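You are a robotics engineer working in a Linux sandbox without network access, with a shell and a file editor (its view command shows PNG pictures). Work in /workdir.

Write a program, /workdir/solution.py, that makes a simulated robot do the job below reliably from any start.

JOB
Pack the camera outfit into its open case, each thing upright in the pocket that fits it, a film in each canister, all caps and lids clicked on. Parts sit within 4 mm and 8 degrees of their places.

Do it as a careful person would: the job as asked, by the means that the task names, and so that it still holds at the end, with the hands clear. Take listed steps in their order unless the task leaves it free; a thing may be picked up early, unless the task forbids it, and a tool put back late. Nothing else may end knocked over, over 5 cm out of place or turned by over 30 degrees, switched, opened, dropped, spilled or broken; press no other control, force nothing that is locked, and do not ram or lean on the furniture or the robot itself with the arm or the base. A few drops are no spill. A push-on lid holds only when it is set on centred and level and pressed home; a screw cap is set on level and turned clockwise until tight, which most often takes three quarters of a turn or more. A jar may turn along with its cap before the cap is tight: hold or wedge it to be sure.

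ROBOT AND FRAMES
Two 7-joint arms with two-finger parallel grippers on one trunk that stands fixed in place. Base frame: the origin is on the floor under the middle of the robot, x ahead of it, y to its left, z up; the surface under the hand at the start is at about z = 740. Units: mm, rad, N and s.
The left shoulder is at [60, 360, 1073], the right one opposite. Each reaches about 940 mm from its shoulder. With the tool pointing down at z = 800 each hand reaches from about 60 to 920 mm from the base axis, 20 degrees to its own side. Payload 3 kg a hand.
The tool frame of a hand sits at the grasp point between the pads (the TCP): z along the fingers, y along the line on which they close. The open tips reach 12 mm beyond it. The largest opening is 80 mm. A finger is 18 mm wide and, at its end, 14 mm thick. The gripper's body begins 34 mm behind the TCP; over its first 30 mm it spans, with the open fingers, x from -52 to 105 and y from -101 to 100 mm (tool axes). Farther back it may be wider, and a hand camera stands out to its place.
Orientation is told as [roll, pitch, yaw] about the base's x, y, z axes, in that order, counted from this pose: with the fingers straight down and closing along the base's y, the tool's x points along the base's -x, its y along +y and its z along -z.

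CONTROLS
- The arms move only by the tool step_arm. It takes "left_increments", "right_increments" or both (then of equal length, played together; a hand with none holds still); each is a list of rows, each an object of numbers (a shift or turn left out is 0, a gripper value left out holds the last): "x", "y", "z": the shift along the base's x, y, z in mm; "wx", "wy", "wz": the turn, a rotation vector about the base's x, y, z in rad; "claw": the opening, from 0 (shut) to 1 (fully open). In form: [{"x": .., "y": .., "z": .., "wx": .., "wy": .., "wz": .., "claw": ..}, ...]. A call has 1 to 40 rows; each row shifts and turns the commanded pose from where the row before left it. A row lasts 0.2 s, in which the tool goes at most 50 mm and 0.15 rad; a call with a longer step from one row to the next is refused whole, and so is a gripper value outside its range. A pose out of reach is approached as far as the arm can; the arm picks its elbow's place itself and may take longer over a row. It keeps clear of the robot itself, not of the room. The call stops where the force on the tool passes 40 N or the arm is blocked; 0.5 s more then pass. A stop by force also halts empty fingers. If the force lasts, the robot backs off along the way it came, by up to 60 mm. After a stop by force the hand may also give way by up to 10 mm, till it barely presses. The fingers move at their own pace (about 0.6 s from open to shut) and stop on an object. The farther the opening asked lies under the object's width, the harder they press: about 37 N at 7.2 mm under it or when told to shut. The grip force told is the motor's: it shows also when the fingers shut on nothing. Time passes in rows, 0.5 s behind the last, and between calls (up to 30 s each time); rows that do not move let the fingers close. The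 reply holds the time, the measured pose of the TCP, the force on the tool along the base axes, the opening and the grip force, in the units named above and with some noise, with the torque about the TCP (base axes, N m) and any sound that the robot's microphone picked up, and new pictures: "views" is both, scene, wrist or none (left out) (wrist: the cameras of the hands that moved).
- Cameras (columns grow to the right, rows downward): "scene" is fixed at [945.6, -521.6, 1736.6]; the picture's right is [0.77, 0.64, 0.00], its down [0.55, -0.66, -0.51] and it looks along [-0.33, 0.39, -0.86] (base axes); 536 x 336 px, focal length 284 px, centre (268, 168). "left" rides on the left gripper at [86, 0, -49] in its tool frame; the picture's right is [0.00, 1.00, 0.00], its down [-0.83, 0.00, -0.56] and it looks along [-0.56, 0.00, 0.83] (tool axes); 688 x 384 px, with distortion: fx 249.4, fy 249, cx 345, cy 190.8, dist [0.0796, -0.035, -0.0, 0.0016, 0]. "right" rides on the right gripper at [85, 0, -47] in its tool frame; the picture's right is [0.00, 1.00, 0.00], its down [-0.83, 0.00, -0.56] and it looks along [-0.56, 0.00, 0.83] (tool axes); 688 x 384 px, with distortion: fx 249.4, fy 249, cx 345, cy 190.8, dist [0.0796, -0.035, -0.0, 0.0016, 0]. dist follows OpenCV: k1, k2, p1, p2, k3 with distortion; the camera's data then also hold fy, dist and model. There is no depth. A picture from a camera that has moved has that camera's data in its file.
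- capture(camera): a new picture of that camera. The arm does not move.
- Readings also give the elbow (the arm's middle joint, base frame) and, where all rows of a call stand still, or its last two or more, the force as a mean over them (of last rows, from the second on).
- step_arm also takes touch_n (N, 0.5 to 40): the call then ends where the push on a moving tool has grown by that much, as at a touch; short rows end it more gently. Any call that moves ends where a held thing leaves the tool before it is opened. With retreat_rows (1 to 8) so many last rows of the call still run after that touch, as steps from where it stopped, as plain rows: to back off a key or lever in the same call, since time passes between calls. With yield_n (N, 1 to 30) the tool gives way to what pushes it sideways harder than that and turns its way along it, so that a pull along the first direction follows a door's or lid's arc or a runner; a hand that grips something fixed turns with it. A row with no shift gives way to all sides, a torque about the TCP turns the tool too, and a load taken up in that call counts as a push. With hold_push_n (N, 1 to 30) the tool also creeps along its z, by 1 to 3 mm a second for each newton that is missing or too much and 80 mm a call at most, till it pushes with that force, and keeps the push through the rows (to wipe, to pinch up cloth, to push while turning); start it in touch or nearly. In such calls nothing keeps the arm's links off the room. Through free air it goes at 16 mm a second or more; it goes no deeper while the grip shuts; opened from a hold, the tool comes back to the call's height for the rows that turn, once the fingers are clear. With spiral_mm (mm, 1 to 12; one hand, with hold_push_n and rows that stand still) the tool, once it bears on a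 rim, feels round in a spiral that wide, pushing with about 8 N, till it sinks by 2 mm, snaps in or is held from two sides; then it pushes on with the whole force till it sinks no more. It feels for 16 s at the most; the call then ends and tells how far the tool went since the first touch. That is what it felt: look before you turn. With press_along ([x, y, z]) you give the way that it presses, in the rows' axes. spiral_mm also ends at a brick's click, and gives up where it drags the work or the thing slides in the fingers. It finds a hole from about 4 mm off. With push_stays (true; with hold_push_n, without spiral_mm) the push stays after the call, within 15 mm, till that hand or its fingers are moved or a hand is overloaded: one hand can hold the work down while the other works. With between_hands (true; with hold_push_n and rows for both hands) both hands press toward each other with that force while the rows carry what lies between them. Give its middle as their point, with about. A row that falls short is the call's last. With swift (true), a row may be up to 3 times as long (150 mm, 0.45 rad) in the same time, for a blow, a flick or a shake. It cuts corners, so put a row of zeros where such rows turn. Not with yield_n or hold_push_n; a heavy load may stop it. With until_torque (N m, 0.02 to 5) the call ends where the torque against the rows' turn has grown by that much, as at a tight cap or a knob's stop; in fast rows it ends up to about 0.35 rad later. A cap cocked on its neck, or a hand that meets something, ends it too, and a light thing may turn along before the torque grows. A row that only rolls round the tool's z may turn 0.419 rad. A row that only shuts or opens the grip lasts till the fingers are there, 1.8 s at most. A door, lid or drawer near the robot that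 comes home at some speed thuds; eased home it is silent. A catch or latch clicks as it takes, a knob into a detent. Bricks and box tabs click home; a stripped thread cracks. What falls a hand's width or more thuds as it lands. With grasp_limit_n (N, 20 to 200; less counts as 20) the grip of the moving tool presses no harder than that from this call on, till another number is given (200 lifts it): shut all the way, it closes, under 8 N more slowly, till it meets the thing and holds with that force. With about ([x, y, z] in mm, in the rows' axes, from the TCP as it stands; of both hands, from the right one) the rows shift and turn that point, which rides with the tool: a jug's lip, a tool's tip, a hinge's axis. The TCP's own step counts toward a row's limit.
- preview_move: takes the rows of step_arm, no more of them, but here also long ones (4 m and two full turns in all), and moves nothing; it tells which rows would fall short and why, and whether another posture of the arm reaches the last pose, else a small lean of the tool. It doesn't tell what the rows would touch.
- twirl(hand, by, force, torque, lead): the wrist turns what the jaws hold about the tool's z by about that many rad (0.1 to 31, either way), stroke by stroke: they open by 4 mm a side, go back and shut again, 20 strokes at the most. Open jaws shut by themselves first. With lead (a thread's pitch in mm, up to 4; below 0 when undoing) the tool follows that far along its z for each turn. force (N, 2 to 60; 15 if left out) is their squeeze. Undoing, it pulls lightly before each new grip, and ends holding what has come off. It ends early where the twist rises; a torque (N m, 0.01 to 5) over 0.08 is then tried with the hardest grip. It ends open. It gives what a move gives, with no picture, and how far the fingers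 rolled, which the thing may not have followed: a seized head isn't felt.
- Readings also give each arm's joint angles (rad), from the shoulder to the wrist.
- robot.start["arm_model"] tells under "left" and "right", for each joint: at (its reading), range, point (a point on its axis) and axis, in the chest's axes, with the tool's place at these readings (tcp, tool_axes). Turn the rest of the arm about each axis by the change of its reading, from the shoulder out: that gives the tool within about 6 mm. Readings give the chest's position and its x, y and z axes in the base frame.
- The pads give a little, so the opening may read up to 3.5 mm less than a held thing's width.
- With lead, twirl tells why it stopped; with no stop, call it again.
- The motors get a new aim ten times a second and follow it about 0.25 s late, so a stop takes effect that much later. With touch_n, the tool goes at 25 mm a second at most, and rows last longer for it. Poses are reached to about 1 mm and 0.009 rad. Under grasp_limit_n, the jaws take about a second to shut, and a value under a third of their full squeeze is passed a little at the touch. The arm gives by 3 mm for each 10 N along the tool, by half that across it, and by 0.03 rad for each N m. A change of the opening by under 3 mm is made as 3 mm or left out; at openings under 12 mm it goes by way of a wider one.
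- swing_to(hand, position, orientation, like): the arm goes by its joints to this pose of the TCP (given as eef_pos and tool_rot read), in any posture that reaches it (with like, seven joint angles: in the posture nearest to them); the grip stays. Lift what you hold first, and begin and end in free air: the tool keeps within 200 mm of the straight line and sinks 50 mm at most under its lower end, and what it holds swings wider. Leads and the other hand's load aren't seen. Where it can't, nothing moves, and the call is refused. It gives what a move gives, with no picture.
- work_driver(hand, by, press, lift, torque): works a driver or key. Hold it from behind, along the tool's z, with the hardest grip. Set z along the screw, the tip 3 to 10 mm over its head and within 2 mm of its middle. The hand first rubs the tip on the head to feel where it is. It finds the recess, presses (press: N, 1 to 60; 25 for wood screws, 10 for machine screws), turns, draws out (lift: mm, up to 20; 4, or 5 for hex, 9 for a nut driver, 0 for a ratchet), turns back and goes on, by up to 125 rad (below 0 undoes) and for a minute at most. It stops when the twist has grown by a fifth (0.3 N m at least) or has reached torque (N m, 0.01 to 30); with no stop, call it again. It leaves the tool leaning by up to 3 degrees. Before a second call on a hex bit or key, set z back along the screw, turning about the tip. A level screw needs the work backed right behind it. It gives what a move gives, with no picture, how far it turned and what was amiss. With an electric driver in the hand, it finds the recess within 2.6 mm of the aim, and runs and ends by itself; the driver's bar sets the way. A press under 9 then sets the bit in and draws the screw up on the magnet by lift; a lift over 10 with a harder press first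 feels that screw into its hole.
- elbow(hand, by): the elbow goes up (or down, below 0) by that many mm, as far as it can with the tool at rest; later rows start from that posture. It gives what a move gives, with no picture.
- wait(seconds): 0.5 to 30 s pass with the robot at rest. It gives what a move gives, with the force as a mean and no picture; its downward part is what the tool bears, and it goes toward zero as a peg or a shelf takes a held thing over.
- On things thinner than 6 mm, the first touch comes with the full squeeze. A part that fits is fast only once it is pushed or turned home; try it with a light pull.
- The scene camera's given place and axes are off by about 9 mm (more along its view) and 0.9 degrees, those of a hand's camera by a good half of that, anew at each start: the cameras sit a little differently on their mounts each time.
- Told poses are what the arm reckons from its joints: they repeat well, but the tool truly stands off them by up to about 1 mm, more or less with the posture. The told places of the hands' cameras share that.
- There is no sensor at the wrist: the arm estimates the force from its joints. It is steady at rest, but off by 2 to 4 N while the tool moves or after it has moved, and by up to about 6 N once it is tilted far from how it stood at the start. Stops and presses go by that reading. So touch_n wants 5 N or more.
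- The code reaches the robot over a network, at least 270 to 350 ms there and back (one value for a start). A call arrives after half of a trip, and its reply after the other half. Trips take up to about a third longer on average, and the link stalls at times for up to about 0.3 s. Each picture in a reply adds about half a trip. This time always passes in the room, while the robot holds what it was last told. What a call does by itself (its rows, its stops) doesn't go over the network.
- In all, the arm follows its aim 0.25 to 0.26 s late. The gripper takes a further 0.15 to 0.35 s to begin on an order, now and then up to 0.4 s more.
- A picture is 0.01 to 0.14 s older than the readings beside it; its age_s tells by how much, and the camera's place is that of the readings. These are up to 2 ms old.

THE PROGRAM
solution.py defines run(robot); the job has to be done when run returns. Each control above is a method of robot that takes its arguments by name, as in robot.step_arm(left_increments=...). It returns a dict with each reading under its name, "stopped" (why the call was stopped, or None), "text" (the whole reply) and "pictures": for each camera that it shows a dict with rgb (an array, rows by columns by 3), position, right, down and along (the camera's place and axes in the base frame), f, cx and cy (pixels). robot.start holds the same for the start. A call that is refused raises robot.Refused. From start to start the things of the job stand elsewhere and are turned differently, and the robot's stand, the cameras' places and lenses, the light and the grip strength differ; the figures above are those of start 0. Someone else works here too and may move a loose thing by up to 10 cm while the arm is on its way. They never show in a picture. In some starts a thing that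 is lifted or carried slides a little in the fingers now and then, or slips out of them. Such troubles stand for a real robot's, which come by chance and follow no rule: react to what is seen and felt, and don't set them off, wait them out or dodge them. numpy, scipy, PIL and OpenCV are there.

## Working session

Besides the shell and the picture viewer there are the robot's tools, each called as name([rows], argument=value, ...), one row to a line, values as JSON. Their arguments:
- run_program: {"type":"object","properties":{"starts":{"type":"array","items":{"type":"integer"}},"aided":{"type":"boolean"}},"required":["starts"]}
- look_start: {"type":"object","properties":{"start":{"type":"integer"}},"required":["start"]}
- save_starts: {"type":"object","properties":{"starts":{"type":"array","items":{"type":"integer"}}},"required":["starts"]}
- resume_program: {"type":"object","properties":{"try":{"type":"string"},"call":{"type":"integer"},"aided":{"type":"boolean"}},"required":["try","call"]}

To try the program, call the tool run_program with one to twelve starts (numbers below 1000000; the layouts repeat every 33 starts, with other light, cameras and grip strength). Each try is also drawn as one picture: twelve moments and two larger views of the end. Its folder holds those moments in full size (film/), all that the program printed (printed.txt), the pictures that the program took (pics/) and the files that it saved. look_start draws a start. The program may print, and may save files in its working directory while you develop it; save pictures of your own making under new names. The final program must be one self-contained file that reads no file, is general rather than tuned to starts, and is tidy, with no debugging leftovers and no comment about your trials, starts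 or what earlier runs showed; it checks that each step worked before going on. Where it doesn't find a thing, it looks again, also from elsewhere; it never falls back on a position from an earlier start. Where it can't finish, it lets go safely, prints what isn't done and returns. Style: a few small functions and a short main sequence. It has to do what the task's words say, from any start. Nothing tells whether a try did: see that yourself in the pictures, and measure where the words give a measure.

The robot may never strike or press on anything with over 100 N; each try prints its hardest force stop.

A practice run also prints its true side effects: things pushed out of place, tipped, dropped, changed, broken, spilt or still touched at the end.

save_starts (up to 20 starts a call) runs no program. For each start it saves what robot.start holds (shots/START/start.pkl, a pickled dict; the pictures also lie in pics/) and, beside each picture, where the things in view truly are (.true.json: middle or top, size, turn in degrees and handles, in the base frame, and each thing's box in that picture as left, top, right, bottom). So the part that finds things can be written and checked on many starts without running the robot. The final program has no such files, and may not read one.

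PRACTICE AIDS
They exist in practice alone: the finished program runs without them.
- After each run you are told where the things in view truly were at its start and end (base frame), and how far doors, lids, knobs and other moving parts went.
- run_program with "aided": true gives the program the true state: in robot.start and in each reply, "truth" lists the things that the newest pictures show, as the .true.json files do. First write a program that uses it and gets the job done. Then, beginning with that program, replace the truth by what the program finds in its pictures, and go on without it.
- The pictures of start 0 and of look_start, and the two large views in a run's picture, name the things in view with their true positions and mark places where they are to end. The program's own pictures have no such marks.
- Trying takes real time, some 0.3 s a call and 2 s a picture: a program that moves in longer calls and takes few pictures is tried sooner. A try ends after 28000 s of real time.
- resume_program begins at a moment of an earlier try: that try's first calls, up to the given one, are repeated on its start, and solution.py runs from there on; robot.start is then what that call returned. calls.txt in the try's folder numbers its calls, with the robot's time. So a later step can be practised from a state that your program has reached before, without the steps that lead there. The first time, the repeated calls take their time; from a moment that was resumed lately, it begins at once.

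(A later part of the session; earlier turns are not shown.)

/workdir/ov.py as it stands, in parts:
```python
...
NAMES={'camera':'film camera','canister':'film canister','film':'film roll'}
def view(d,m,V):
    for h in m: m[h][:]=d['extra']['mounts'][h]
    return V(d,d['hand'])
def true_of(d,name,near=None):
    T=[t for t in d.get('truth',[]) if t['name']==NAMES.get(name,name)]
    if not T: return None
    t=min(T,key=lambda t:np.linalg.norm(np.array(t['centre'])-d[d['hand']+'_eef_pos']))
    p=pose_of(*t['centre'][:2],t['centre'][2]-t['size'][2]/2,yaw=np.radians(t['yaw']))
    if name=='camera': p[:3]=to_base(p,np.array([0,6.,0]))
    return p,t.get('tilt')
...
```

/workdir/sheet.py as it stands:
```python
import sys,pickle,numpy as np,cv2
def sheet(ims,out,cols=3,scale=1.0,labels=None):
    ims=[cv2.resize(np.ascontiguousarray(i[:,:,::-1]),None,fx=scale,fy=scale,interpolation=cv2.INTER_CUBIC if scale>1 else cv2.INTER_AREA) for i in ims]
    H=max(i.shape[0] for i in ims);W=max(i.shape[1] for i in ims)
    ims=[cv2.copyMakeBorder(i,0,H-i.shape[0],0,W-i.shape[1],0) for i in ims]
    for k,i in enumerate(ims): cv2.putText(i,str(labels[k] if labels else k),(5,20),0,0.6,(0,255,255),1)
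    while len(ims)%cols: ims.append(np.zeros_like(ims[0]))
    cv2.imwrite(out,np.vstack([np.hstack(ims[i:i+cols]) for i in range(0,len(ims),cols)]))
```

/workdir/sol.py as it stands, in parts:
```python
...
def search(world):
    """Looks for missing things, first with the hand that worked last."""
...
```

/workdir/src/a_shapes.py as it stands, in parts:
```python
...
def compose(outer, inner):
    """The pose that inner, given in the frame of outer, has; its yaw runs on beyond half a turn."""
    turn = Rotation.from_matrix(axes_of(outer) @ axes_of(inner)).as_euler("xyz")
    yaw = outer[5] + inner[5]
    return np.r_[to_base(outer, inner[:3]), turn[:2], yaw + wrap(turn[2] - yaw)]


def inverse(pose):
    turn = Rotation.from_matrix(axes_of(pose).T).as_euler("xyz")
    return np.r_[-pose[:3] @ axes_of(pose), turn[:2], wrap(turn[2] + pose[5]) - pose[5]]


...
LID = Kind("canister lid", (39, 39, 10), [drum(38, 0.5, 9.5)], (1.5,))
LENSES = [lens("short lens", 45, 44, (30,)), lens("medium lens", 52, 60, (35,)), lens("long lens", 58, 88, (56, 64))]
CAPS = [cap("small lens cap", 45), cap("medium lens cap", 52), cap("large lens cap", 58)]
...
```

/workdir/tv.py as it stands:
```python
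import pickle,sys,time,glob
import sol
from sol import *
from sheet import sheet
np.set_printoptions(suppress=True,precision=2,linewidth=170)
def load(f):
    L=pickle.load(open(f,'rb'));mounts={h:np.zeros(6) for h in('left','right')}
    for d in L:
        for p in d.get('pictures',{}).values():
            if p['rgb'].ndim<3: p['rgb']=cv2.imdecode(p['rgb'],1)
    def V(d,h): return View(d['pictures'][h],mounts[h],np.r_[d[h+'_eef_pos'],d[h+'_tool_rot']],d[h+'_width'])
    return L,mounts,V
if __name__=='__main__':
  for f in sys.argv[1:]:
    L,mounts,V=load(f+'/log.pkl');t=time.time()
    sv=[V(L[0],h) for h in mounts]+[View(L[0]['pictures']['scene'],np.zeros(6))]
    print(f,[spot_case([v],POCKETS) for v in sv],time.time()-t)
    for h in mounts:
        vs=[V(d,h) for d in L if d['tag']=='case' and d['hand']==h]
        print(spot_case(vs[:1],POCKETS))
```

```bash
cd /workdir && cat src/h_handle.py src/i_job.py; cat dev_head.py dev_run.py dev.sh build.sh
```

```text
# ---------------------------------------------------------------- picking up and setting down


def sight(world, arm):
    return arm.look().mask(placed(CASE_BULK, world.case))


def pick_up(world, thing, grip, take):
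    """Measures the thing from just above, grips and lifts it, and measures how it sits in the fingers."""
    arm = world.use(grip.side)
    arm.jaws(take.opening)
    arm.travel(compose(take.pose, grip.hold) + UP, world.blocks())
    mark("hover", thing)  # DEV
    seen, share = measure([sight(world, arm)], thing, [7, 5, 3])
    say("seen", (seen.pose - thing.pose).round(3), round(share, 2))  # DEV
    world.loose.remove(thing)
    if share < 0.35 or length(seen.pose - thing.pose) > 14:
        raise Setback(f"the {thing.kind.name} is not where it was")
    pose = take.pose + seen.pose - thing.pose
    goal = compose(pose, grip.hold)
    if not (arm.move(goal + UP) and arm.lower(goal[2])):
        raise Setback(f"the hand met something on its way to the {thing.kind.name}")
    arm.jaws(0)
    if abs(arm.width + 1 - grip.width) > 3:
        raise Setback(f"the fingers missed the {thing.kind.name}")
    arm.kind, arm.hold = thing.kind, grip.hold + pose_of(z=arm.pose[2] - goal[2])
    mark("shut", thing); arm.look()  # DEV
    if not arm.move(goal + UP, pace=10):
        raise Setback(f"the {thing.kind.name} did not come up")
    mark("lifted", thing)  # DEV
    held, share = measure([sight(world, arm)], Thing(thing.kind, compose(arm.pose, inverse(arm.hold))), [5, 3, 2])
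    say("held", (compose(inverse(held.pose), arm.pose) - arm.hold).round(3), round(share, 2))  # DEV
    if share > 0.35:
        arm.hold[:2] = compose(inverse(held.pose), arm.pose)[:2]
    return arm


def let_go(arm, opening):
    arm.jaws(opening)
    arm.kind, above = None, arm.pose + UP
    arm.move(above, pace=10) or arm.move(above, pace=10)


def set_down(world, arm, put):
    """Stands the held thing on the mat."""
    thing, goal = Thing(arm.kind, put.pose), compose(put.pose, arm.hold)
    arm.travel(goal + UP, world.blocks())
    arm.lower(goal[2] - 5)
    if arm.pose[2] > goal[2] + 5:
        raise Setback(f"the {thing.kind.name} met something above the mat")
    let_go(arm, put.opening)
    world.loose.append(thing)


def seat_views(world, arm, entry):
    """Pictures of the case from beside the seat and from right above it."""
    asides = np.array([entry + pose_of(x, 0, z) for z in (45, 25, 10) for x in (0, -45)])
    views = arm.tour(asides[clearance(arm.side, asides, arm.beads(), world.blocks()) > 8][:1], world.blocks())
    arm.travel(entry, world.blocks())
    return views + [arm.look()]


def find_base(world, views, hidden):
    """The true place of the canister or lens that was packed last."""
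    base = next(seat for seat in world.packed[::-1] if seat.kind is CANISTER or seat.kind in LENSES)
    others = placed(blocks_of(seat for seat in world.packed if any(seat.pose[:2] != base.pose[:2])), world.case)
    views = [view.mask(others + placed(hidden, view.tool)) for view in views]
    expected = compose(world.case, base.pose)
    pose, agree, visible = fit_edges(expected, [0, 1], top_outlines(views, base.kind), [6, 4, 2], doubt=3.0)
    say("base", (pose - expected).round(2), agree, visible)  # DEV
    if agree < 0.4 * visible:
        raise Setback(f"the packed {base.kind.name} is not where it was")
    return pose - expected


def insert(world, arm, seat, put):
    """Lowers the held thing into its seat, feeling for it if need be, and presses a lid or cap till it clicks."""
    place, clicks = compose(inverse(world.case), put.pose), seat.kind in CAPS or seat.kind is LID
    mark("seat", seat)  # DEV
    views = seat_views(world, arm, compose(put.pose, arm.hold) + UP)
    if clicks or seat.kind is FILM:
        goal = compose(put.pose + find_base(world, views, arm.held), arm.hold)
    else:
        track_case(world, views, arm.held)
        goal = compose(compose(world.case, place), arm.hold)
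    arm.move(goal + pose_of(z=14 if clicks else 37), pace=8)
    arm.settle(goal)
    say("settled", (arm.pose - goal).round(3))  # DEV
    arm.lower(goal[2] - 3)
    say("lowered", (arm.pose - goal).round(3))  # DEV
    if clicks:
        done = arm.press(30) or arm.press(30, 3)
    else:
        if arm.pose[2] > goal[2] + 3:
            arm.press(10, 5)
        done = arm.pose[2] < goal[2] + 3
    say("seated", done, (arm.pose - goal).round(3))  # DEV
    if not done:
        raise Setback(f"the {seat.kind.name} did not go home")
    let_go(arm, put.opening)
    mark("after", seat); arm.look()  # DEV
    world.todo.remove(seat)
    world.packed.append(seat)


# ---------------------------------------------------------------- making room

WALL = pose_of(0, 172, 56)  # where the left hand pinches the case's wall, with the jaws WALL_OPENING apart on the way there
WALL_OPENING = 20
HIDDEN = 4.0


def gap_between(thing, blocks):
    balls = np.vstack([beads(block, 8) for block in thing.blocks()])
    return (distance(balls[:, :3], blocks) - balls[:, 3]).min()


def free_spots(world, thing, grip, wanted, reserved):
    """Yields, the nearest first, stances that leave the thing in the open, where a wanted grip can take it up again."""
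    blocks, spots = world.blocks(thing), world.mat[np.linalg.norm(world.mat - thing.pose[:3], axis=1).argsort()]
    others = placed(CASE_BULK, world.case) + blocks_of(t for t in world.loose if t is not thing) + list(reserved)
    spans = {side: np.hypot(spots[:, 0] - 60, spots[:, 1] - 360 * s) for side, s in SIDES.items()}
    spots = spots[(spans[grip.side] < 760 + 120 * abs(grip.hold[4])) & (np.min([spans[g.side] for g in wanted], 0) < 750)
                  & (spots[:, 0] > 330) & (distance(spots + [0, 0, 10], others) > min(thing.kind.size[:2]) / 2 + 42)]
    for spot, turn in itertools.product(spots[:120], [0] if is_round(thing.kind) else [0, 0.6, -0.6, 1.2, -1.2, 2, -2, 3]):
        aside = Thing(thing.kind, pose_of(*spot, yaw=thing.pose[5] + turn))
        if gap_between(aside, others) > 40 and (put := stance(grip, aside, blocks, (16,))) and put.gap == ROOMY:
            if any((take := stance(g, aside, blocks, (16,))) and take.gap == ROOMY for g in wanted):
                yield put


def move_aside(world, thing, wanted=(), reserved=(), patience=2):
    """Stands the thing on a free spot, and before it the neighbours that keep the hand from it."""
    wanted = wanted or list(grips(thing.kind, [0]))
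    for grip, take in sorted(takes(thing, world.blocks(thing)), key=lambda way: -merit(*way))[:5]:
        for put in itertools.islice(free_spots(world, thing, grip, wanted, reserved), 5):
            if can_carry(thing, grip, take, put, world.blocks(thing)):
                say("ASIDE", thing.kind.name, thing.pose[:2].round(), put.pose[:2].round(), grip.side, grip.hold[4], round(take.gap, 1))  # DEV
                return set_down(world, pick_up(world, thing, grip, take), put)
    crowds = [in_the_way(world, [(grip.side, compose(take.pose, grip.hold) + UP * [[0], [0.5], [1]], take.opening)], [], thing)
              for grip, take in takes(thing, world.fixed())]
    if not patience or not any(crowds):
        raise Setback(f"found no way to move the {thing.kind.name}")
    for other in min(filter(None, crowds), key=len):
        if other in world.loose:
            move_aside(world, other, (), [*reserved, *placed([drum(200, 0, 100)], thing.pose)], patience - 1)
    return move_aside(world, thing, wanted, reserved, patience - 1)


def in_the_way(world, hands, blocks, but=None):
    """The loose things that would be too near these blocks or the hands, each given as (side, poses, opening)."""
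    def hit(thing):
        return (gap_between(thing, blocks) < min(12, gap_between(thing, placed(CASE_BULK, world.case)) - 0.5)
                or any(clearance(side, poses, hand_beads(side, opening), thing.blocks()).min() < 4 for side, poses, opening in hands))
    return [thing for thing in world.loose if thing is not but and hit(thing)]


def wall_hold(side, case):
    return compose(case, WALL * [1, SIDES[side], 1, 1, 1, 1])


def trouble(thing, blocks):
    """How awkward the blocks make it to take the thing: 0 for not at all, up to 2, and HIDDEN where there is no way."""
    return next((1.2 * abs(grip.hold[4]) + (ROOMY - take.gap) / 4 for grip, take in takes(thing, blocks)), HIDDEN)


def hidden(world):
    return [thing for thing in world.loose if trouble(thing, world.fixed()) == HIDDEN]


def plan_slide(world, stuck):
    """The legs of the slide that frees most of these things with least clearing, the room it sweeps and what stands there."""
    options = []
    for x, y in itertools.product((-60, -100, -140, -180), (0, 70, -70, 140, -140, 210, -210)):
        legs = [pose_of(x), pose_of(y=y)]
        shifts = np.vstack([np.linspace(0, legs[0], 5), np.linspace(legs[0], sum(legs), 5)])
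        hands = [(side, wall_hold(side, world.case) + np.vstack([shifts, UP, sum(legs) + UP]), WALL_OPENING) for side in SIDES]
        swept = [block for shift in shifts for block in placed(CASE_BULK, world.case + shift)]
        crowd = in_the_way(world, hands, swept)
        if all(posture(side, poses)[0].all() for side, poses, _ in hands) and not set(crowd) & set(stuck):
            troubles = [trouble(thing, world.fixed(sum(legs))) for thing in stuck]
            if min(troubles) < HIDDEN:
                options.append((sum(troubles) + 0.7 * len(crowd) + (abs(y) - x / 2) / 250, legs, swept, crowd))
    if not options:
        raise Setback("found no way to the things behind the lid")
    return min(options, key=lambda option: option[0])[1:]


def slide(world, legs):
    """Pinches both side walls of the case and slides it along the legs."""
    arms = list(world.arms.values())
    for arm in sorted(arms, key=lambda arm: -arm.reply["time_s"]):
        arm.jaws(WALL_OPENING)
        arm.travel(wall_hold(arm.side, world.case) + UP, world.blocks())
    mark("slide", None)  # DEV
    track_case(world, [arm.look() for arm in arms])
    for arm in arms:
        if not (arm.move(wall_hold(arm.side, world.case) + UP) and arm.lower(wall_hold(arm.side, world.case)[2])):
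            raise Setback("the fingers met something beside the case's wall")
        arm.jaws(0)
    for leg in filter(np.any, legs):
        before, count = arms[0].pose, int(length(leg) / 10) + 1
        reply = world.robot.step_arm(**{f"{arm.side}_increments": arm.rows(arm.aim + leg, count) for arm in arms})
        for arm in arms:
            arm.note(reply)
        moved = pose_of(*(arms[0].pose - before)[:2])
        world.case, world.slid = world.case + moved, world.slid + moved
        if reply["stopped"]:
            raise Setback("the case did not slide")
    for arm in arms:
        let_go(arm, WALL_OPENING)
    track_case(world, [arm.look() for arm in arms])


def slide_back(world):
    if length(world.slid) > 15:
        slide(world, [pose_of(y=-world.slid[1] * (abs(world.slid[1]) > 8)), pose_of(-world.slid[0])])


def fetch_hidden(world):
    """Slides the case off the things behind its lid, stands them in the open and slides it back."""
    while stuck := hidden(world):
        legs, swept, crowd = plan_slide(world, stuck)
        say("SLIDE", [t.kind.name for t in stuck], sum(legs)[:2], [t.kind.name for t in crowd])  # DEV
        home = placed([box((-130, 260), (-210, 210), (0, 100))], world.case)
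        for thing in crowd:
            if thing in world.loose:
                move_aside(world, thing, (), swept + home)
        slide(world, legs)
        for thing in sorted(set(stuck) - set(hidden(world)), key=lambda thing: thing.pose[0]):
            if thing in world.loose:
                move_aside(world, thing, (), swept + home)
        slide_back(world)


# ---------------------------------------------------------------- the job


def fill(world, seat):
    """Packs a thing into the seat or, where no one grip serves at both ends, stands it where one does."""
    goal = Thing(seat.kind, compose(world.case, seat.pose))
    puts = [(grip, put) for grip in grips(seat.kind, UPRIGHT) if (put := stance(grip, goal, world.blocks()))]
    things = [thing for thing in world.loose if thing.kind is seat.kind]
    if not (puts and things):
        raise Setback(f"found no {'way to seat the ' * bool(things)}{seat.kind.name}")
    ways = [(thing, grip, take, put) for thing in things for grip, put in puts if (take := stance(grip, thing, world.blocks(), (16, 9)))]
    for thing, grip, take, put in sorted(ways, key=lambda way: -merit(*way[1:])):
        if can_carry(thing, grip, take, put, world.blocks(thing)):
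            say("PACK", thing.kind.name, thing.pose[:2].round(), grip.side, grip.hold[2:].round(2), round(take.gap, 1), round(put.gap, 1))  # DEV
            return insert(world, pick_up(world, thing, grip, take), seat, put)
    best = max(merit(grip, put) for grip, put in puts)
    thing = max(things, key=lambda thing: max((merit(*way) for way in takes(thing, world.blocks(thing))), default=-99))
    return move_aside(world, thing, [grip for grip, put in puts if merit(grip, put) > best - 1.5])


def recover(world):
    """Frees the hands after a setback."""
    for arm in world.arms.values():
        if arm.pose[2] < TABLE + 130:
            arm.move(arm.pose + UP, pace=10) if arm.kind else let_go(arm, min(arm.width + 9, 80))
        if arm.kind and arm.width < 8:
            arm.kind = None
        if arm.kind:
            thing, grip = Thing(arm.kind, compose(arm.pose, inverse(arm.hold))), Grip(arm.side, arm.hold, arm.width)
            set_down(world, arm, next(free_spots(world, thing, grip, list(grips(arm.kind, [0])), [])))


def run(robot):
    world = World(robot)
    find_case(world)
    take_stock(world, [view for side in SIDES for view in calibrate(world, side) + survey(world, side)], 0.3)
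    setbacks = 0
    while world.todo and setbacks < 8:
        try:
            search(world)
            fetch_hidden(world)
            fill(world, world.todo[0])
        except Setback as setback:
            print("setback:", setback)
            say("SETBACK", setback)  # DEV
            setbacks += 1
            recover(world)
    slide_back(world)
    for arm in world.arms.values():
        arm.park(world.blocks())
    print("not packed:", [seat.kind.name for seat in world.todo])


# ================================================================ practice wrapper
import pickle, time, traceback
LOG = []
_out = open("trace.txt", "w")


def say(*a):
    print(*a, file=_out, flush=True)


class Spy:
    def __init__(self, robot):
        self.r, self.start, self.Refused, self.last, self.n = robot, robot.start, robot.Refused, robot.start, 0
        LOG.append(dict(robot.start, tag="start", hand="left"))
        self.tag, self.extra = "", {}

    def __getattr__(self, name):
        def call(**k):
            if self.n > 1000: raise SystemError('too many calls')
            d = getattr(self.r, name)(**k); self.n += 1
            if name == "capture":
                LOG.append({**self.last, **d, "tag": self.tag, "hand": k["camera"], "n": self.n, "extra": self.extra}); say(self.n, "capture", k["camera"], "log", len(LOG) - 1, self.tag)
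            elif "time_s" in d:
                self.last = d
                for h in ("left", "right"):
                    if h + "_increments" in k or k.get("hand") == h:
                        rows = k.get(h + "_increments", [{}]); opt = {a: b for a, b in k.items() if "incre" not in a}
                        extra = [l for l in d["text"].split("\n") if not l.startswith(("time_s", "left", "right", "chest", "stopped"))]
                        say(self.n, d["time_s"], h[0], len(rows), opt or "", "claw" if "claw" in rows[0] else "", d[h + "_eef_pos"], d[h + "_tool_rot"], "F", d[h + "_wrist_force"], "w", d[h + "_width"], "q", np.round(d[h + "_joint angles"], 2).tolist(), "elb", np.round(d[h + "_elbow"]).tolist(), (d["stopped"] or "")[:110], extra or "")
            return d
        return call


def dump():
    for d in LOG:
        for p in d.get("pictures", {}).values():
            p["rgb"] = cv2.imencode(".jpg", p["rgb"], [cv2.IMWRITE_JPEG_QUALITY, 96, cv2.IMWRITE_JPEG_SAMPLING_FACTOR, cv2.IMWRITE_JPEG_SAMPLING_FACTOR_444])[1]
    pickle.dump(LOG, open("log.pkl", "wb"))
_run = run


def mark(tag, thing):
    SPY.tag = tag + ":" + (thing.kind.name if thing else "")
    w = WORLD[0]
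    SPY.extra = dict(case=w.case.copy(), thing=thing and (thing.kind.name, thing.pose.copy()), mounts={s: a.mount.copy() for s, a in w.arms.items()},
                     holds={s: (a.kind.name, a.hold.copy()) for s, a in w.arms.items() if a.kind}, packed=len(w.packed),
                     loose=[(t.kind.name, t.pose.copy()) for t in w.loose])


WORLD = []
_init = World.__init__


def _new(self, robot):
    _init(self, robot); WORLD.append(self)


World.__init__ = _new


def run(robot):
    global SPY
    np.set_printoptions(suppress=True, linewidth=200)
    SPY = Spy(robot); t = time.time()
    try:
        _run(SPY)
    except Exception:
        say(traceback.format_exc()); print(traceback.format_exc()[-400:])
    say("real", time.time() - t, "cpu", time.process_time())
    dump()
sh build.sh; cat sol.py dev_head.py dev_run.py > solution.py
cat src/[a-z]_*.py > sol.py
```

```bash
cd /workdir && cat tr.py; ls runs | tail -20; python tr.py 014_start12 s 14 2 | cut -c1-260
```

```text
import re,sys
f=sys.argv[1];L=open('runs/%s/trace.txt'%f).read().split('\n')
def show(l,n=210):
    l=re.sub(r' elb \[[^\]]*\]','',l)
    if 'q' not in sys.argv: l=re.sub(r' q \[[^\]]*\]','',l)
    l=l.replace("{'touch_n': 7}",'T').replace(", 'press_along': [0, 0, -1]",'').replace('the force on the tool changed by as much as was asked','touch').replace('; the commanded pose','')
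    print(l[:n+(200 if 'spiral' in l else 0)])
mode=sys.argv[2]
if mode=='s':   # lines before setbacks
    k=int(sys.argv[3]);m=int(sys.argv[4]) if len(sys.argv)>4 and sys.argv[4].isdigit() else 3
    for i in [i for i,l in enumerate(L) if l.startswith('SETBACK')][:m]:
        for l in L[max(i-k,0):i+1]: show(l)
        print()
elif mode=='g':
    for l in L:
        if re.search(sys.argv[3],l): show(l)
else:
    a,b=int(sys.argv[2]),int(sys.argv[3]);on=False
    for l in L:
        m=re.match(r'(\d+) ',l)
        if m: on=a<=int(m[1])<=b
        if on: show(l)
004_start0
005_start0
006_start0
007_start0
008_start0
009_start0
010_start1
010_start15
010_start20
010_start7
011_start32
011_start33
012_start21
013_start8
014_start0
014_start12
014_start18
014_start19
014_start23
014_start4
91 188.7 r 1   [656.5, -136.3, 835.9] [0.0, -0.002, 0.002] F [0.3, -0.1, -2.2] w 19.8  
92 191.5 r 10 T  [656.0, -135.9, 795.8] [0.0, -0.002, 0.002] F [0.1, -0.7, -2.4] w 19.8  
93 192.9 r 1  claw [656.4, -139.3, 796.4] [0.0, -0.002, 0.0] F [-0.9, -7.8, -0.5] w 4.0  
94 197.5 l 19   [475.8, 209.0, 793.1] [0.0, 0.012, 0.002] F [1.6, 7.0, -5.3] w 4.0  
94 197.5 r 19   [475.7, -139.0, 792.9] [-0.001, 0.005, 0.004] F [1.9, -6.1, -1.7] w 4.0  
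95 199.8 l 8   [475.1, 278.6, 793.0] [-0.002, 0.011, 0.002] F [0.6, 3.9, -6.0] w 4.0  
95 199.8 r 8   [475.0, -69.1, 792.8] [-0.003, 0.005, 0.002] F [-0.4, -7.3, -3.1] w 4.0  
96 201.2 l 1  claw [476.8, 276.9, 797.5] [-0.005, 0.002, 0.002] F [0.7, 1.4, -0.6] w 20.0  
97 203.1 l 5   [476.7, 277.2, 836.8] [-0.005, 0.002, 0.002] F [-0.3, 1.1, -1.7] w 20.0  
98 204.9 r 1  claw [474.1, -68.7, 792.5] [-0.002, 0.002, 0.0] F [0.5, -0.2, -3.2] w 20.0  
99 206.5 r 4   [475.3, -65.7, 835.8] [0.0, -0.002, 0.002] F [0.4, -0.1, -2.7] w 20.0  
100 capture left log 38 slide:
101 capture right log 39 slide:
track [-0.683  0.168 -0.751  0.     0.    -0.001] 66 216
SETBACK the case is not where it was

111 224.4 r 1   [711.2, -393.7, 826.2] [-0.002, 0.0, 0.4] F [0.3, 0.8, -1.8] w 49.0  
112 227.4 r 11 T  [711.8, -393.4, 786.6] [-0.002, 0.0, 0.4] F [0.5, 0.7, -1.5] w 49.0  
113 229.3 r 1  claw [711.8, -393.3, 786.6] [-0.002, 0.0, 0.401] F [0.5, 0.8, -1.6] w 32.5  
114 capture right log 41 shut:canister
115 231.3 r 4   [711.1, -393.0, 825.9] [-0.002, 0.002, 0.4] F [0.5, -1.0, -2.7] w 32.5  
116 capture right log 42 lifted:canister
held [0.342 0.018 0.001 0.    0.    0.   ] 0.75
117 233.4 r 1 {'hand': 'right', 'by': 200}  [711.3, -393.8, 826.5] [0.002, -0.002, 0.402] F [0.9, -0.7, -1.6] w 32.5  
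118 236.0 r 9   [619.4, -264.1, 869.8] [0.002, 0.0, 0.402] F [1.5, -0.2, -2.5] w 32.5  
119 240.4 r 18   [426.5, 22.1, 884.3] [0.0, -0.002, 1.403] F [0.1, 0.6, -1.6] w 32.5  
120 capture right log 43 seat:canister
121 242.3 r 3   [427.4, 22.7, 839.5] [0.0, -0.004, 1.401] F [0.2, 0.0, -1.8] w 32.5  
122 capture right log 44 seat:canister
track [ 2.846  0.665 -1.304  0.     0.     0.009] 52 169
SETBACK the case is not where it was
```

```bash
cd /workdir && for r in 014_start4 014_start18 014_start19 014_start12 014_start0; do echo == $r; grep -E "^(base|lowered|seated|PACK|SETBACK)" runs/$r/trace.txt | head -90 | awk '/^PACK/{printf "\n"} {printf "%s | ", $0}' | grep -E "lid|cap" | cut -c1-330; done
```

```text
== 014_start4
PACK canister lid [ 736. -293.] right [13.5  0.   0.   0. ] 6.0 6.0 | base [-0.14 -1.07  0.    0.    0.    0.  ] 106 106 | lowered [ 0.578  0.573  1.213  0.002 -0.002 -0.004] | seated True [ 1.478  1.273 -0.687  0.    -0.009 -0.004] | 
PACK canister lid [ 506. -204.] right [13.5  0.   0.   0. ] 6.0 6.0 | base [0.06 0.06 0.   0.   0.   0.  ] 99 105 | lowered [ 0.359  0.137  6.118 -0.005 -0.003 -0.002] | seated True [ 1.959  0.737 -1.382 -0.007 -0.012 -0.002] | 
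PACK canister lid [ 849. -241.] right [14.71  0.    0.15  0.  ] 6.0 6.0 | base [ 0.34 -1.18  0.    0.    0.    0.  ] 92 98 | lowered [ 0.814  0.738  1.929 -0.001  0.002  0.002] | seated True [ 1.814  1.538 -0.071  0.    -0.009  0.002] | 
PACK small lens cap [ 734. -411.] right [13.5  0.   0.   0. ] 6.0 4.5 | base [ 0.61 -1.14  0.    0.    0.    0.  ] 53 66 | lowered [ 0.399  0.387  1.372 -0.002 -0.002 -0.   ] | seated True [ 1.599  0.887  0.072 -0.002 -0.007 -0.   ] | 
PACK medium lens cap [ 477. -281.] right [13.5  0.   0.   0. ] 6.0 4.5 | base [-0.26 -1.76  0.    0.    0.    0.  ] 65 90 | lowered [ 0.756  0.414 -0.161  0.    -0.005  0.001] | seated True [ 2.756  1.314 -1.761 -0.002 -0.019  0.001] | 
PACK large lens cap [ 369. -108.] right [13.5  0.   0.   0. ] 6.0 4.5 | base [-0.95 -2.07  0.    0.    0.    0.  ] 44 56 | lowered [ 1.187  1.238  4.403 -0.002 -0.002 -0.004] | seated False [-0.113 -1.062 -0.797 -0.007 -0.047  0.033] | SETBACK the large lens cap did not go home | 
PACK large lens cap [ 708. -180.] right [13.5  0.   0.   0. ] 6.0 4.5 | base [-0.48 -1.41  0.    0.    0.    0.  ] 41 55 | lowered [-0.09  -0.059  1.103  0.002  0.    -0.002] | seated True [ 2.21   1.641 -0.497  0.    -0.012 -0.002] | 
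== 014_start18
PACK canister lid [ 682. -446.] right [13.5  0.   0.   0. ] 6.0 6.0 | base [ 1.92 -2.34  0.    0.    0.    0.  ] 86 112 | lowered [0.586 0.229 2.647 0.004 0.002 0.003] | seated True [ 2.086  3.829 -7.753 -0.007 -0.014  0.004] | 
PACK canister lid [ 664. -189.] right [13.5  0.   0.   0. ] 6.0 6.0 | base [-0.23 -0.17  0.    0.    0.    0.  ] 102 112 | lowered [ 0.89   0.361  0.571 -0.002  0.    -0.005] | seated True [ 2.29   2.461 -3.629 -0.007 -0.012 -0.005] | 
PACK canister lid [ 363. -135.] right [13.5  0.   0.   0. ] 6.0 6.0 | base [ 1.09 -0.97  0.    0.    0.    0.  ] 101 113 | lowered [ 0.582  1.069  5.871  0.002  0.    -0.006] | seated True [-2.618  0.869 -0.829 -0.065 -0.028  0.015] | 
PACK small lens cap [ 374. -282.] left [13.5  0.   0.   0. ] 6.0 4.5 | base [ 0.02 -1.43  0.    0.    0.    0.  ] 48 78 | lowered [ 0.223  0.288  6.372 -0.004  0.    -0.003] | seated True [ 1.323  0.288 -2.428 -0.002 -0.004 -0.001] | 
PACK medium lens cap [ 521. -134.] right [13.5  0.   0.   0. ] 6.0 4.5 | base [ 1.17 -1.48  0.    0.    0.    0.  ] 69 93 | lowered [0.019 0.156 1.219 0.    0.003 0.004] | seated True [ 0.919  0.856 -1.081 -0.002 -0.009 -0.01 ] | 
PACK large lens cap [ 621. -287.] right [13.5  0.   0.   0. ] 6.0 4.5 | base [ 1.06 -0.27  0.    0.    0.    0.  ] 50 63 | lowered [ 0.316  1.008  1.607 -0.002 -0.007 -0.002] | seated True [ 0.716  1.008 -0.993  0.    -0.014  0.002] | 
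== 014_start19
SETBACK the case did not slide | SETBACK the case did not slide | 
PACK canister lid [ 705. -294.] right [13.5  0.   0.   0. ] 6.0 6.0 | base [-0.44 -1.19  0.    0.    0.    0.  ] 108 114 | lowered [ 0.261  0.455  4.005  0.002  0.    -0.003] | seated True [ 2.061  3.055 -4.295 -0.002 -0.009 -0.003] | 
PACK canister lid [ 492. -180.] right [13.5  0.   0.   0. ] 6.0 6.0 | base [ 0.2  -1.45  0.    0.    0.    0.  ] 108 112 | lowered [ 0.715 -0.142  3.37  -0.002 -0.002 -0.002] | seated True [ 1.515  2.958 -2.63  -0.005 -0.012 -0.004] | 
PACK canister lid [ 708. -132.] right [13.5  0.   0.   0. ] 6.0 6.0 | base [-0.52  0.1   0.    0.    0.    0.  ] 97 113 | lowered [-0.274  0.429  4.261 -0.001 -0.003 -0.004] | seated True [ 1.226  4.029 -1.939 -0.003  0.035 -0.008] | 
PACK small lens cap [ 589. -206.] right [13.5  0.   0.   0. ] 6.0 4.5 | base [ 2.04 -0.05  0.    0.    0.    0.  ] 58 61 | lowered [-0.237  0.121  1.847  0.     0.002  0.002] | seated True [ 0.963  1.121 -1.053 -0.003 -0.003  0.002] | 
PACK medium lens cap [420. 420.] left [13.5  0.   0.   0. ] 6.0 4.5 | base [-0.42 -0.18  0.    0.    0.    0.  ] 51 53 | lowered [ 0.499 -0.217  0.26  -0.002  0.    -0.   ] | seated True [ 1.199 -0.917 -1.44   0.002 -0.009  0.001] | 
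PACK large lens cap [372. -60.] right [13.5  0.   0.   0. ] 6.0 4.5 | base [ 1.46 -1.4   0.    0.    0.    0.  ] 57 63 | lowered [ 0.243  0.584  8.092  0.    -0.002  0.002] | seated True [ 0.943  1.184 -0.608 -0.002 -0.011  0.002] | 
== 014_start12
PACK canister lid [ 665. -497.] right [13.5  0.   0.   0. ] 6.0 6.0 | base [ 2.41 -2.3   0.    0.    0.    0.  ] 106 117 | lowered [-0.337 -0.124  4.883  0.    -0.005 -0.001] | seated True [ 0.363  2.576 -3.417 -0.005 -0.011  0.002] | 
PACK canister lid [ 347. -125.] right [13.5  0.   0.   0. ] 6.0 6.0 | base [-1.22 -0.33  0.    0.    0.    0.  ] 101 113 | lowered [ 0.101  0.184  6.048 -0.002  0.002  0.001] | seated True [ 1.901  1.684 -2.752 -0.005 -0.014  0.   ] | 
PACK canister lid [ 828. -317.] right [13.5  0.   0.   0. ] 6.0 6.0 | base [-0.44 -1.35  0.    0.    0.    0.  ] 107 114 | lowered [ 0.614 -0.445  6.018  0.002 -0.003 -0.003] | seated False [-0.286  4.755  3.118 -0.002  0.002 -0.013] | SETBACK the canister lid did not go home | 
PACK canister lid [ 444. -132.] right [13.5  0.   0.   0. ] 6.0 6.0 | base [-0.77 -0.01  0.    0.    0.    0.  ] 101 113 | lowered [ 0.391  0.379  6.218  0.    -0.004  0.001] | seated False [-0.009  4.279  2.418 -0.004 -0.003 -0.013] | SETBACK the canister lid did not go home | 
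PACK canister lid [ 444. -132.] right [13.5  0.   0.   0. ] 6.0 6.0 | base [0.23 1.08 0.   0.   0.   0.  ] 102 109 | lowered [ 0.275  0.505  6.018 -0.005 -0.004  0.002] | seated False [-1.125  4.905  2.418 -0.002  0.    -0.013] | SETBACK the canister lid did not go home | 
PACK canister lid [ 444. -132.] right [13.5  0.   0.   0. ] 6.0 6.0 | base [-0.79 -0.15  0.    0.    0.    0.  ] 99 113 | lowered [-0.276  0.88   6.118 -0.003  0.002 -0.003] | seated False [ 1.224 -0.12   2.518 -0.009 -0.007  0.013] | SETBACK the canister lid did not go home | 
PACK canister lid [ 444. -132.] right [13.5  0.   0.   0. ] 6.0 6.0 | base [ 0.57 -1.34  0.    0.    0.    0.  ] 100 113 | lowered [ 0.181 -0.558  6.018  0.002  0.    -0.003] | seated False [-1.319  3.642  2.618 -0.005  0.002 -0.014] | SETBACK the canister lid did not go home | 
== 014_start0
PACK canister lid [ 605. -408.] right [13.5  0.   0.   0. ] 6.0 6.0 | base [ 0.43 -1.08  0.    0.    0.    0.  ] 106 109 | lowered [-0.062 -0.094  5.748 -0.002 -0.002 -0.002] | seated True [ 1.538  1.206 -1.052 -0.005 -0.007 -0.002] | 
PACK canister lid [ 448. -359.] right [13.5  0.   0.   0. ] 6.0 6.0 | base [-0.63 -1.08  0.    0.    0.    0.  ] 101 107 | lowered [ 0.118 -0.037  5.937 -0.002 -0.005  0.002] | seated True [ 1.818  1.463 -0.263 -0.006 -0.01  -0.004] | 
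PACK canister lid [ 468. -252.] right [13.5  0.   0.   0. ] 6.0 6.0 | base [ 0.85 -1.28  0.    0.    0.    0.  ] 101 109 | lowered [0.841 0.29  6.154 0.005 0.    0.005] | seated False [ 0.941  0.99  -5.346 -0.001 -0.003  0.009] | SETBACK the canister lid did not go home | 
PACK canister lid [444. 228.] left [13.5  0.   0.   0. ] 6.0 6.0 | base [-0.56 -1.28  0.    0.    0.    0.  ] 63 66 | lowered [ 0.4   -0.127  1.654  0.002  0.005  0.002] | seated True [ 1.6   -1.727 -1.946  0.005  0.     0.002] | 
PACK small lens cap [ 759. -508.] right [13.5  0.   0.   0. ] 6.0 4.5 | base [ 0.63 -0.45  0.    0.    0.    0.  ] 62 64 | lowered [-0.092  0.179  1.431  0.    -0.002 -0.003] | seated True [ 1.008  0.479 -0.069  0.    -0.003  0.005] | 
PACK medium lens cap [ 591. -256.] right [13.5  0.   0.   0. ] 6.0 4.5 | base [-0.17  0.07  0.    0.    0.    0.  ] 74 91 | lowered [ 0.713 -0.255  0.419 -0.002  0.     0.003] | seated True [ 1.813  0.445 -1.581  0.    -0.007  0.004] | 
PACK large lens cap [ 455. -496.] right [13.5  0.   0.   0. ] 6.0 4.5 | base [-0.34 -0.04  0.    0.    0.    0.  ] 53 66 | lowered [0.918 0.339 1.069 0.    0.    0.   ] | seated True [ 1.618  1.139 -0.331 -0.001 -0.009  0.001] | 
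```

```bash
cd /workdir && grep -n "did not go home" runs/014_start12/trace.txt runs/014_start4/trace.txt runs/014_start0/trace.txt | head; python - <<'E'
import re
def show(l,n=260):
    l=re.sub(r' elb \[[^\]]*\]','',l)
    l=re.sub(r' q \[[^\]]*\]','',l)
    l=l.replace("{'touch_n': 7}",'T').replace(", 'press_along': [0, 0, -1]",'').replace('the force on the tool changed by as much as was asked','touch').replace('; the commanded pose','')
    print(l[:n+(200 if 'spiral' in l else 0)])
for r,k in (('014_start12',22),('014_start4',8),('014_start0',8)):
    L=open(f'runs/{r}/trace.txt').read().split('\n')
    i=[i for i,l in enumerate(L) if 'did not go home' in l][0]
    for l in L[i-k:i+2]: show(l)
    print()
E
cat ov.py
```

```text
runs/014_start12/trace.txt:448:SETBACK the canister lid did not go home
runs/014_start12/trace.txt:484:SETBACK the canister lid did not go home
runs/014_start12/trace.txt:516:SETBACK the canister lid did not go home
runs/014_start12/trace.txt:549:SETBACK the canister lid did not go home
runs/014_start12/trace.txt:585:SETBACK the canister lid did not go home
runs/014_start4/trace.txt:516:SETBACK the large lens cap did not go home
runs/014_start0/trace.txt:403:SETBACK the canister lid did not go home
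348 610.3 r 10 T  [828.7, -316.0, 753.3] [-0.002, 0.004, 0.597] F [1.1, 1.2, -2.1] w 54.8  
349 611.7 r 1  claw [828.8, -315.9, 753.2] [-0.002, 0.004, 0.597] F [1.1, 1.1, -1.9] w 38.0  
350 capture right log 106 shut:canister lid
351 614.0 r 5   [828.7, -315.7, 793.4] [-0.002, 0.004, 0.597] F [0.6, 0.2, -1.4] w 38.0  
352 capture right log 107 lifted:canister lid
held [0.484 0.118 0.002 0.    0.    0.   ] 0.63
353 619.4 r 20   [520.8, -95.8, 869.3] [-0.002, 0.004, 0.597] F [1.0, 0.2, -1.5] w 38.0  
354 622.6 r 12   [437.9, 124.9, 896.9] [0.002, -0.004, 1.391] F [0.9, -0.7, -2.4] w 38.0  
355 capture right log 108 seat:canister lid
356 625.2 r 3   [437.3, 124.8, 852.0] [0.002, -0.003, 1.389] F [0.8, -0.9, -2.1] w 38.0  
357 capture right log 109 seat:canister lid
base [-0.44 -1.35  0.    0.    0.    0.  ] 107 114
358 627.4 r 4   [437.5, 123.2, 825.8] [0.002, -0.003, 1.389] F [0.8, -0.3, -1.6] w 38.0  
359 628.4 r 1   [436.0, 122.7, 824.8] [0.005, 0.005, 1.398] F [1.1, -0.6, -2.3] w 38.0  
360 629.4 r 1   [437.6, 123.4, 824.8] [-0.005, -0.002, 1.397] F [0.9, -1.1, -2.7] w 38.0  
361 630.4 r 1   [437.1, 122.7, 824.3] [-0.005, -0.002, 1.39] F [1.1, -0.7, -2.6] w 38.0  
settled [ 0.014 -0.245 12.218 -0.005 -0.002 -0.002]
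362 632.0 r 4 T  [437.7, 122.5, 818.1] [0.002, -0.003, 1.389] F [1.9, -0.2, -1.0] w 38.0 stopped in row 4 (right hand): touch now l 
lowered [ 0.614 -0.445  6.018  0.002 -0.003 -0.003]
363 635.4 r 12 {'hold_push_n': 30}  [439.1, 125.5, 814.9] [0.0, -0.014, 1.389] F [-2.3, -6.7, 30.9] w 38.0  
364 652.4 r 12 {'hold_push_n': 30, 'spiral_mm': 3}  [436.8, 127.7, 815.2] [-0.002, 0.002, 1.379] F [-0.1, -2.1, 5.8] w 38.0  ['the right tool went since the first touch: [-2.4, 2.2, 0.2]']
seated False [-0.286  4.755  3.118 -0.002  0.002 -0.013]
SETBACK the canister lid did not go home
365 654.2 r 5   [436.4, 127.8, 850.6] [-0.002, 0.0, 1.388] F [0.3, -0.1, -2.6] w 38.0  

405 696.2 r 1   [699.7, 47.4, 858.0] [0.0, -0.002, 0.792] F [-2.2, -0.3, -1.3] w 56.8  
406 697.2 r 1   [700.6, 48.6, 857.6] [0.0, -0.002, 0.794] F [-1.5, 0.4, -0.4] w 56.8  
settled [ 0.287  0.738 12.003  0.    -0.002 -0.004]
407 699.0 r 4 T  [701.5, 49.1, 850.0] [-0.002, -0.002, 0.794] F [-1.8, 0.6, 0.1] w 56.8 stopped in row 4 (right hand): touch now l 
lowered [ 1.187  1.238  4.403 -0.002 -0.002 -0.004]
408 702.2 r 12 {'hold_push_n': 30}  [702.9, 49.7, 848.9] [-0.004, -0.014, 0.792] F [-8.2, -5.2, 31.4] w 56.4  
409 719.2 r 12 {'hold_push_n': 30, 'spiral_mm': 3}  [700.2, 46.8, 844.8] [-0.007, -0.047, 0.831] F [2.1, 1.4, 8.1] w 56.4  ['the right tool went since the first touch: [-2.7, -2.9, -4.4]']
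seated False [-0.113 -1.062 -0.797 -0.007 -0.047  0.033]
SETBACK the large lens cap did not go home
410 721.0 r 5   [699.1, 44.1, 879.3] [-0.004, -0.037, 0.813] F [0.1, -0.9, -0.3] w 56.4  

323 572.0 r 1   [440.2, 0.7, 828.7] [-0.004, -0.002, 1.189] F [-0.7, -0.2, 0.7] w 37.7  
324 573.2 r 1   [440.5, 1.1, 827.4] [0.005, 0.0, 1.196] F [-0.6, 0.4, 0.0] w 37.7  
settled [ 0.341 -0.11  13.354  0.005  0.     0.004]
325 574.9 r 4 T  [441.0, 1.5, 820.2] [0.005, 0.0, 1.197] F [-1.6, 0.8, 1.1] w 37.7 stopped in row 4 (right hand): touch now l 
lowered [0.841 0.29  6.154 0.005 0.    0.005]
326 578.0 r 12 {'hold_push_n': 30}  [442.3, 3.9, 811.4] [0.002, -0.012, 1.197] F [-5.0, -1.9, 29.8] w 37.9  
327 595.1 r 12 {'hold_push_n': 30, 'spiral_mm': 3}  [441.1, 2.2, 808.7] [-0.001, -0.003, 1.201] F [-1.0, -0.1, 7.8] w 37.7  ['the right tool went since the first touch: [-1.3, -1.7, -2.5]']
seated False [ 0.941  0.99  -5.346 -0.001 -0.003  0.009]
SETBACK the canister lid did not go home
328 596.8 r 5   [440.0, 0.8, 844.3] [0.002, 0.002, 1.201] F [-0.8, 0.5, 1.7] w 37.7  

from tv import *
KINDS={k.name:k for k in [CAMERA,METER,FLASH,CANISTER,FILM,LID,*LENSES,*CAPS]}
NAMES={'camera':'film camera','canister':'film canister','film':'film roll'}
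def view(d,m,V):
    for h in m: m[h][:]=d['extra']['mounts'][h]
    return V(d,d['hand'])
def true_of(d,name,near=None):
    T=[t for t in d.get('truth',[]) if t['name']==NAMES.get(name,name)]
    if not T: return None
    t=min(T,key=lambda t:np.linalg.norm(np.array(t['centre'])-d[d['hand']+'_eef_pos']))
    p=pose_of(*t['centre'][:2],t['centre'][2]-t['size'][2]/2,yaw=np.radians(t['yaw']))
    if name=='camera': p[:3]=to_base(p,np.array([0,6.,0]))
    return p,t.get('tilt')
def draw(d,v,things,scale=1,gain=1.3,pockets=None):
    im=np.clip(d['pictures'][d['hand']]['rgb']*float(gain),0,255).astype(np.uint8);im=cv2.resize(im,None,fx=scale,fy=scale,interpolation=cv2.INTER_CUBIC)
    for t,c in things:
        for q in v.project(to_base(t.pose,silhouette(v,t.kind,t.pose)[0])): cv2.circle(im,tuple(((q+.5)*scale).astype(int)),1,c,-1)
    if pockets is not None:
        for p in POCKETS:
            for q in v.project(to_base(pockets,along(pocket_rim(*p),4.)[0])): cv2.circle(im,tuple(((q+.5)*scale).astype(int)),1,(0,255,255),-1)
    return im
if __name__=='__main__':
    out=[];lab=[]
    for a in sys.argv[1:]:
        f,ids=a.split(':');L,m,V=load('runs/%s/log.pkl'%f)
        for i in map(int,ids.split(',')):
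            d=L[i];v=view(d,m,V);e=d['extra'];th=[]
            if d['hand'] in e['holds']: n,h=e['holds'][d['hand']];th=[(Thing(KINDS[n],compose(v.tool,inverse(h))),(255,0,0))]
            elif e['thing'] and e['thing'][1][2]>700: n=e['thing'][0];th=[(Thing(KINDS[n],e['thing'][1]),(255,0,0))]
            if th: print(f,i,d['tag'],'believed',th[0][0].pose,'true',true_of(d,n))
            out.append(draw(d,v,th,pockets=e['case']));lab.append('%s %d %s'%(f[4:],i,d['tag']))
    sheet(out,'view/a.png',3 if len(out)>4 else 2,1.0 if len(out)<=4 else .85,lab)
```

```bash
cd /workdir && cat tv.py; cat > tl.py <<'E'
from ov import *
import re
for f in sys.argv[1:]:
    L,m,V=load('runs/%s/log.pkl'%f)
    tr=open('runs/%s/trace.txt'%f).read().split('\n')
    for j,l in enumerate(tr):
        if l.startswith('base'):
            i=int(re.search(r'log (\d+)',tr[j-1])[1]);d=L[i];v=view(d,m,V);e=d['extra']
            n,h=e['holds'][d['hand']]
            if n=='film': continue
            off=np.array(l[l.index('[')+1:l.index(']')].split(),float)
            bel=compose(v.tool,inverse(h));tr_h=true_of(d,n)
            base=compose(e['case'],e['thing'][1])+off
            bn={'canister lid':'canister','small lens cap':'short lens','medium lens cap':'medium lens','large lens cap':'long lens'}[n]
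            T=[t for t in d['truth'] if t['name']==NAMES.get(bn,bn)]
            t=min(T,key=lambda t:np.linalg.norm(np.array(t['centre'][:2])-base[:2]))
            low=[x for x in tr[j:j+14] if x.startswith(('lowered','seated'))]
            eh=bel[:3]-tr_h[0][:3];eb=base[:2]-t['centre'][:2]
            lo=np.array(low[0][low[0].index('[')+1:low[0].index(']')].split(),float)
            print(f[4:],i,n[:6],'held err',eh.round(1),tr_h[1],'base err',eb.round(1),t['centre'][2],t.get('tilt'),'miss',(lo[:2]-eh[:2]+eb).round(1),'z',lo[2],low[1][7:45])
E
python tl.py 014_start4 014_start12 014_start18 014_start19
```

```text
import pickle,sys,time,glob
import sol
from sol import *
from sheet import sheet
np.set_printoptions(suppress=True,precision=2,linewidth=170)
def load(f):
    L=pickle.load(open(f,'rb'));mounts={h:np.zeros(6) for h in('left','right')}
    for d in L:
        for p in d.get('pictures',{}).values():
            if p['rgb'].ndim<3: p['rgb']=cv2.imdecode(p['rgb'],1)
    def V(d,h): return View(d['pictures'][h],mounts[h],np.r_[d[h+'_eef_pos'],d[h+'_tool_rot']],d[h+'_width'])
    return L,mounts,V
if __name__=='__main__':
  for f in sys.argv[1:]:
    L,mounts,V=load(f+'/log.pkl');t=time.time()
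    sv=[V(L[0],h) for h in mounts]+[View(L[0]['pictures']['scene'],np.zeros(6))]
    print(f,[spot_case([v],POCKETS) for v in sv],time.time()-t)
    for h in mounts:
        vs=[V(d,h) for d in L if d['tag']=='case' and d['hand']==h]
        print(spot_case(vs[:1],POCKETS))
start4 48 canist held err [-239.7  243.2   98.9] 0 base err [-0.2 -0.5] 778.0 0 miss [ 240.1 -243.1] z 1.213 True [ 1.478  1.273 -0.687  0.    -0.0
start4 66 canist held err [-240.2  293.3   99.4] 0 base err [-0.3 -0.2] 778.0 0 miss [ 240.3 -293.4] z 6.118 True [ 1.959  0.737 -1.382 -0.007 -0.0
start4 84 canist held err [-0.  -0.9  0.2] 0 base err [-0.1 -0.2] 778.0 0 miss [0.8 1.4] z 1.929 True [ 1.814  1.538 -0.071  0.    -0.0
start4 96 small  held err [ 0.2 -0.7 -0.2] 0 base err [-0.2 -1.1] 774.0 0 miss [-0. -0.] z 1.372 True [ 1.599  0.887  0.072 -0.002 -0.0
start4 108 medium held err [-0.8 -0.8  0.1] 1 base err [-1.2 -1. ] 782.0 0 miss [0.3 0.2] z -0.161 True [ 2.756  1.314 -1.761 -0.002 -0.0
start4 120 large  held err [-0.2 -1.5  0.7] 0 base err [-0.6 -1.2] 796.0 0 miss [0.8 1.6] z 4.403 False [-0.113 -1.062 -0.797 -0.007 -0.
start4 125 large  held err [ 0.3 -0.1  0. ] 0 base err [-0.1 -1.5] 796.0 0 miss [-0.5 -1.4] z 1.103 True [ 2.21   1.641 -0.497  0.    -0.0
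start12 61 canist held err [ 89.7 149.  102.2] 0 base err [-0.4 -0.3] 779.0 0 miss [ -90.4 -149.4] z 4.883 True [ 0.363  2.576 -3.417 -0.005 -0.0
start12 79 canist held err [-0.2 -0.3 -0.4] 0 base err [-0.6  0.3] 778.0 0 miss [-0.2  0.8] z 6.048 True [ 1.901  1.684 -2.752 -0.005 -0.0
start12 109 canist held err [ 0.3 51.3 39.8] 0 base err [0.1 0.4] 778.0 0 miss [  0.4 -51.3] z 6.018 False [-0.286  4.755  3.118 -0.002  0.
start12 114 canist held err [ 0.6 50.5 40.5] 0 base err [-0.2 -0.2] 778.0 0 miss [ -0.4 -50.3] z 6.218 False [-0.009  4.279  2.418 -0.004 -0.
start12 119 canist held err [ 1.6 50.5 39.3] 0 base err [-0.2 -0.1] 778.0 0 miss [ -1.6 -50.1] z 6.018 False [-1.125  4.905  2.418 -0.002  0.
start12 124 canist held err [ 1.3 50.3 40.2] 0 base err [-0.2 -0.4] 778.0 0 miss [ -1.8 -49.8] z 6.118 False [ 1.224 -0.12   2.518 -0.009 -0.
start12 129 canist held err [ 0.4 50.3 39.9] 0 base err [ 0.1 -0.5] 778.0 0 miss [ -0.  -51.4] z 6.018 False [-1.319  3.642  2.618 -0.005  0.
start18 66 canist held err [245.4 134.9 103.1] 0 base err [-0.6 -2.5] 778.0 0 miss [-245.5 -137.2] z 2.647 True [ 2.086  3.829 -7.753 -0.007 -0.0
start18 84 canist held err [246.  187.1  98.7] 0 base err [0.9 0.1] 778.0 0 miss [-244.2 -186.7] z 0.571 True [ 2.29   2.461 -3.629 -0.007 -0.0
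start18 102 canist held err [-0.1 -0.3 -0.5] 0 base err [ 0.  -0.8] 778.0 0 miss [0.7 0.6] z 5.871 True [-2.618  0.869 -0.829 -0.065 -0.0
start18 114 small  held err [0.2 1.2 0.1] 0 base err [0.  0.3] 774.0 0 miss [ 0.  -0.7] z 6.372 True [ 1.323  0.288 -2.428 -0.002 -0.0
start18 126 medium held err [ 1.  -0.7  0.7] 0 base err [ 1.  -0.5] 782.0 0 miss [-0.   0.3] z 1.219 True [ 0.919  0.856 -1.081 -0.002 -0.0
start18 138 large  held err [ 0.6 -0.2  0.8] 0 base err [ 1.2 -0.6] 796.0 0 miss [0.9 0.6] z 1.607 True [ 0.716  1.008 -0.993  0.    -0.0
start19 71 canist held err [  7.5 210.9 102.2] 0 base err [ 0.7 -0.4] 779.0 0 miss [  -6.6 -210.9] z 4.005 True [ 2.061  3.055 -4.295 -0.002 -0.0
start19 89 canist held err [0.4 1.1 0.2] 0 base err [0.2 0.7] 778.0 0 miss [ 0.6 -0.6] z 3.37 True [ 1.515  2.958 -2.63  -0.005 -0.0
start19 110 canist held err [ 1.4  3.  -0.2] 0 base err [0.2 0.3] 778.0 0 miss [-1.5 -2.2] z 4.261 True [ 1.226  4.029 -1.939 -0.003  0.0
start19 122 small  held err [0.9 1.  0. ] 0 base err [0.6 0.7] 774.0 0 miss [-0.6 -0.2] z 1.847 True [ 0.963  1.121 -1.053 -0.003 -0.0
start19 144 medium held err [-0.8  1.2 -0.3] 0 base err [-1.7  1.5] 782.0 0 miss [-0.4  0. ] z 0.26 True [ 1.199 -0.917 -1.44   0.002 -0.0
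start19 156 large  held err [1.3 0.8 1.3] 0 base err [1.4 0.5] 796.0 0 miss [0.3 0.3] z 8.092 True [ 0.943  1.184 -0.608 -0.002 -0.0
```

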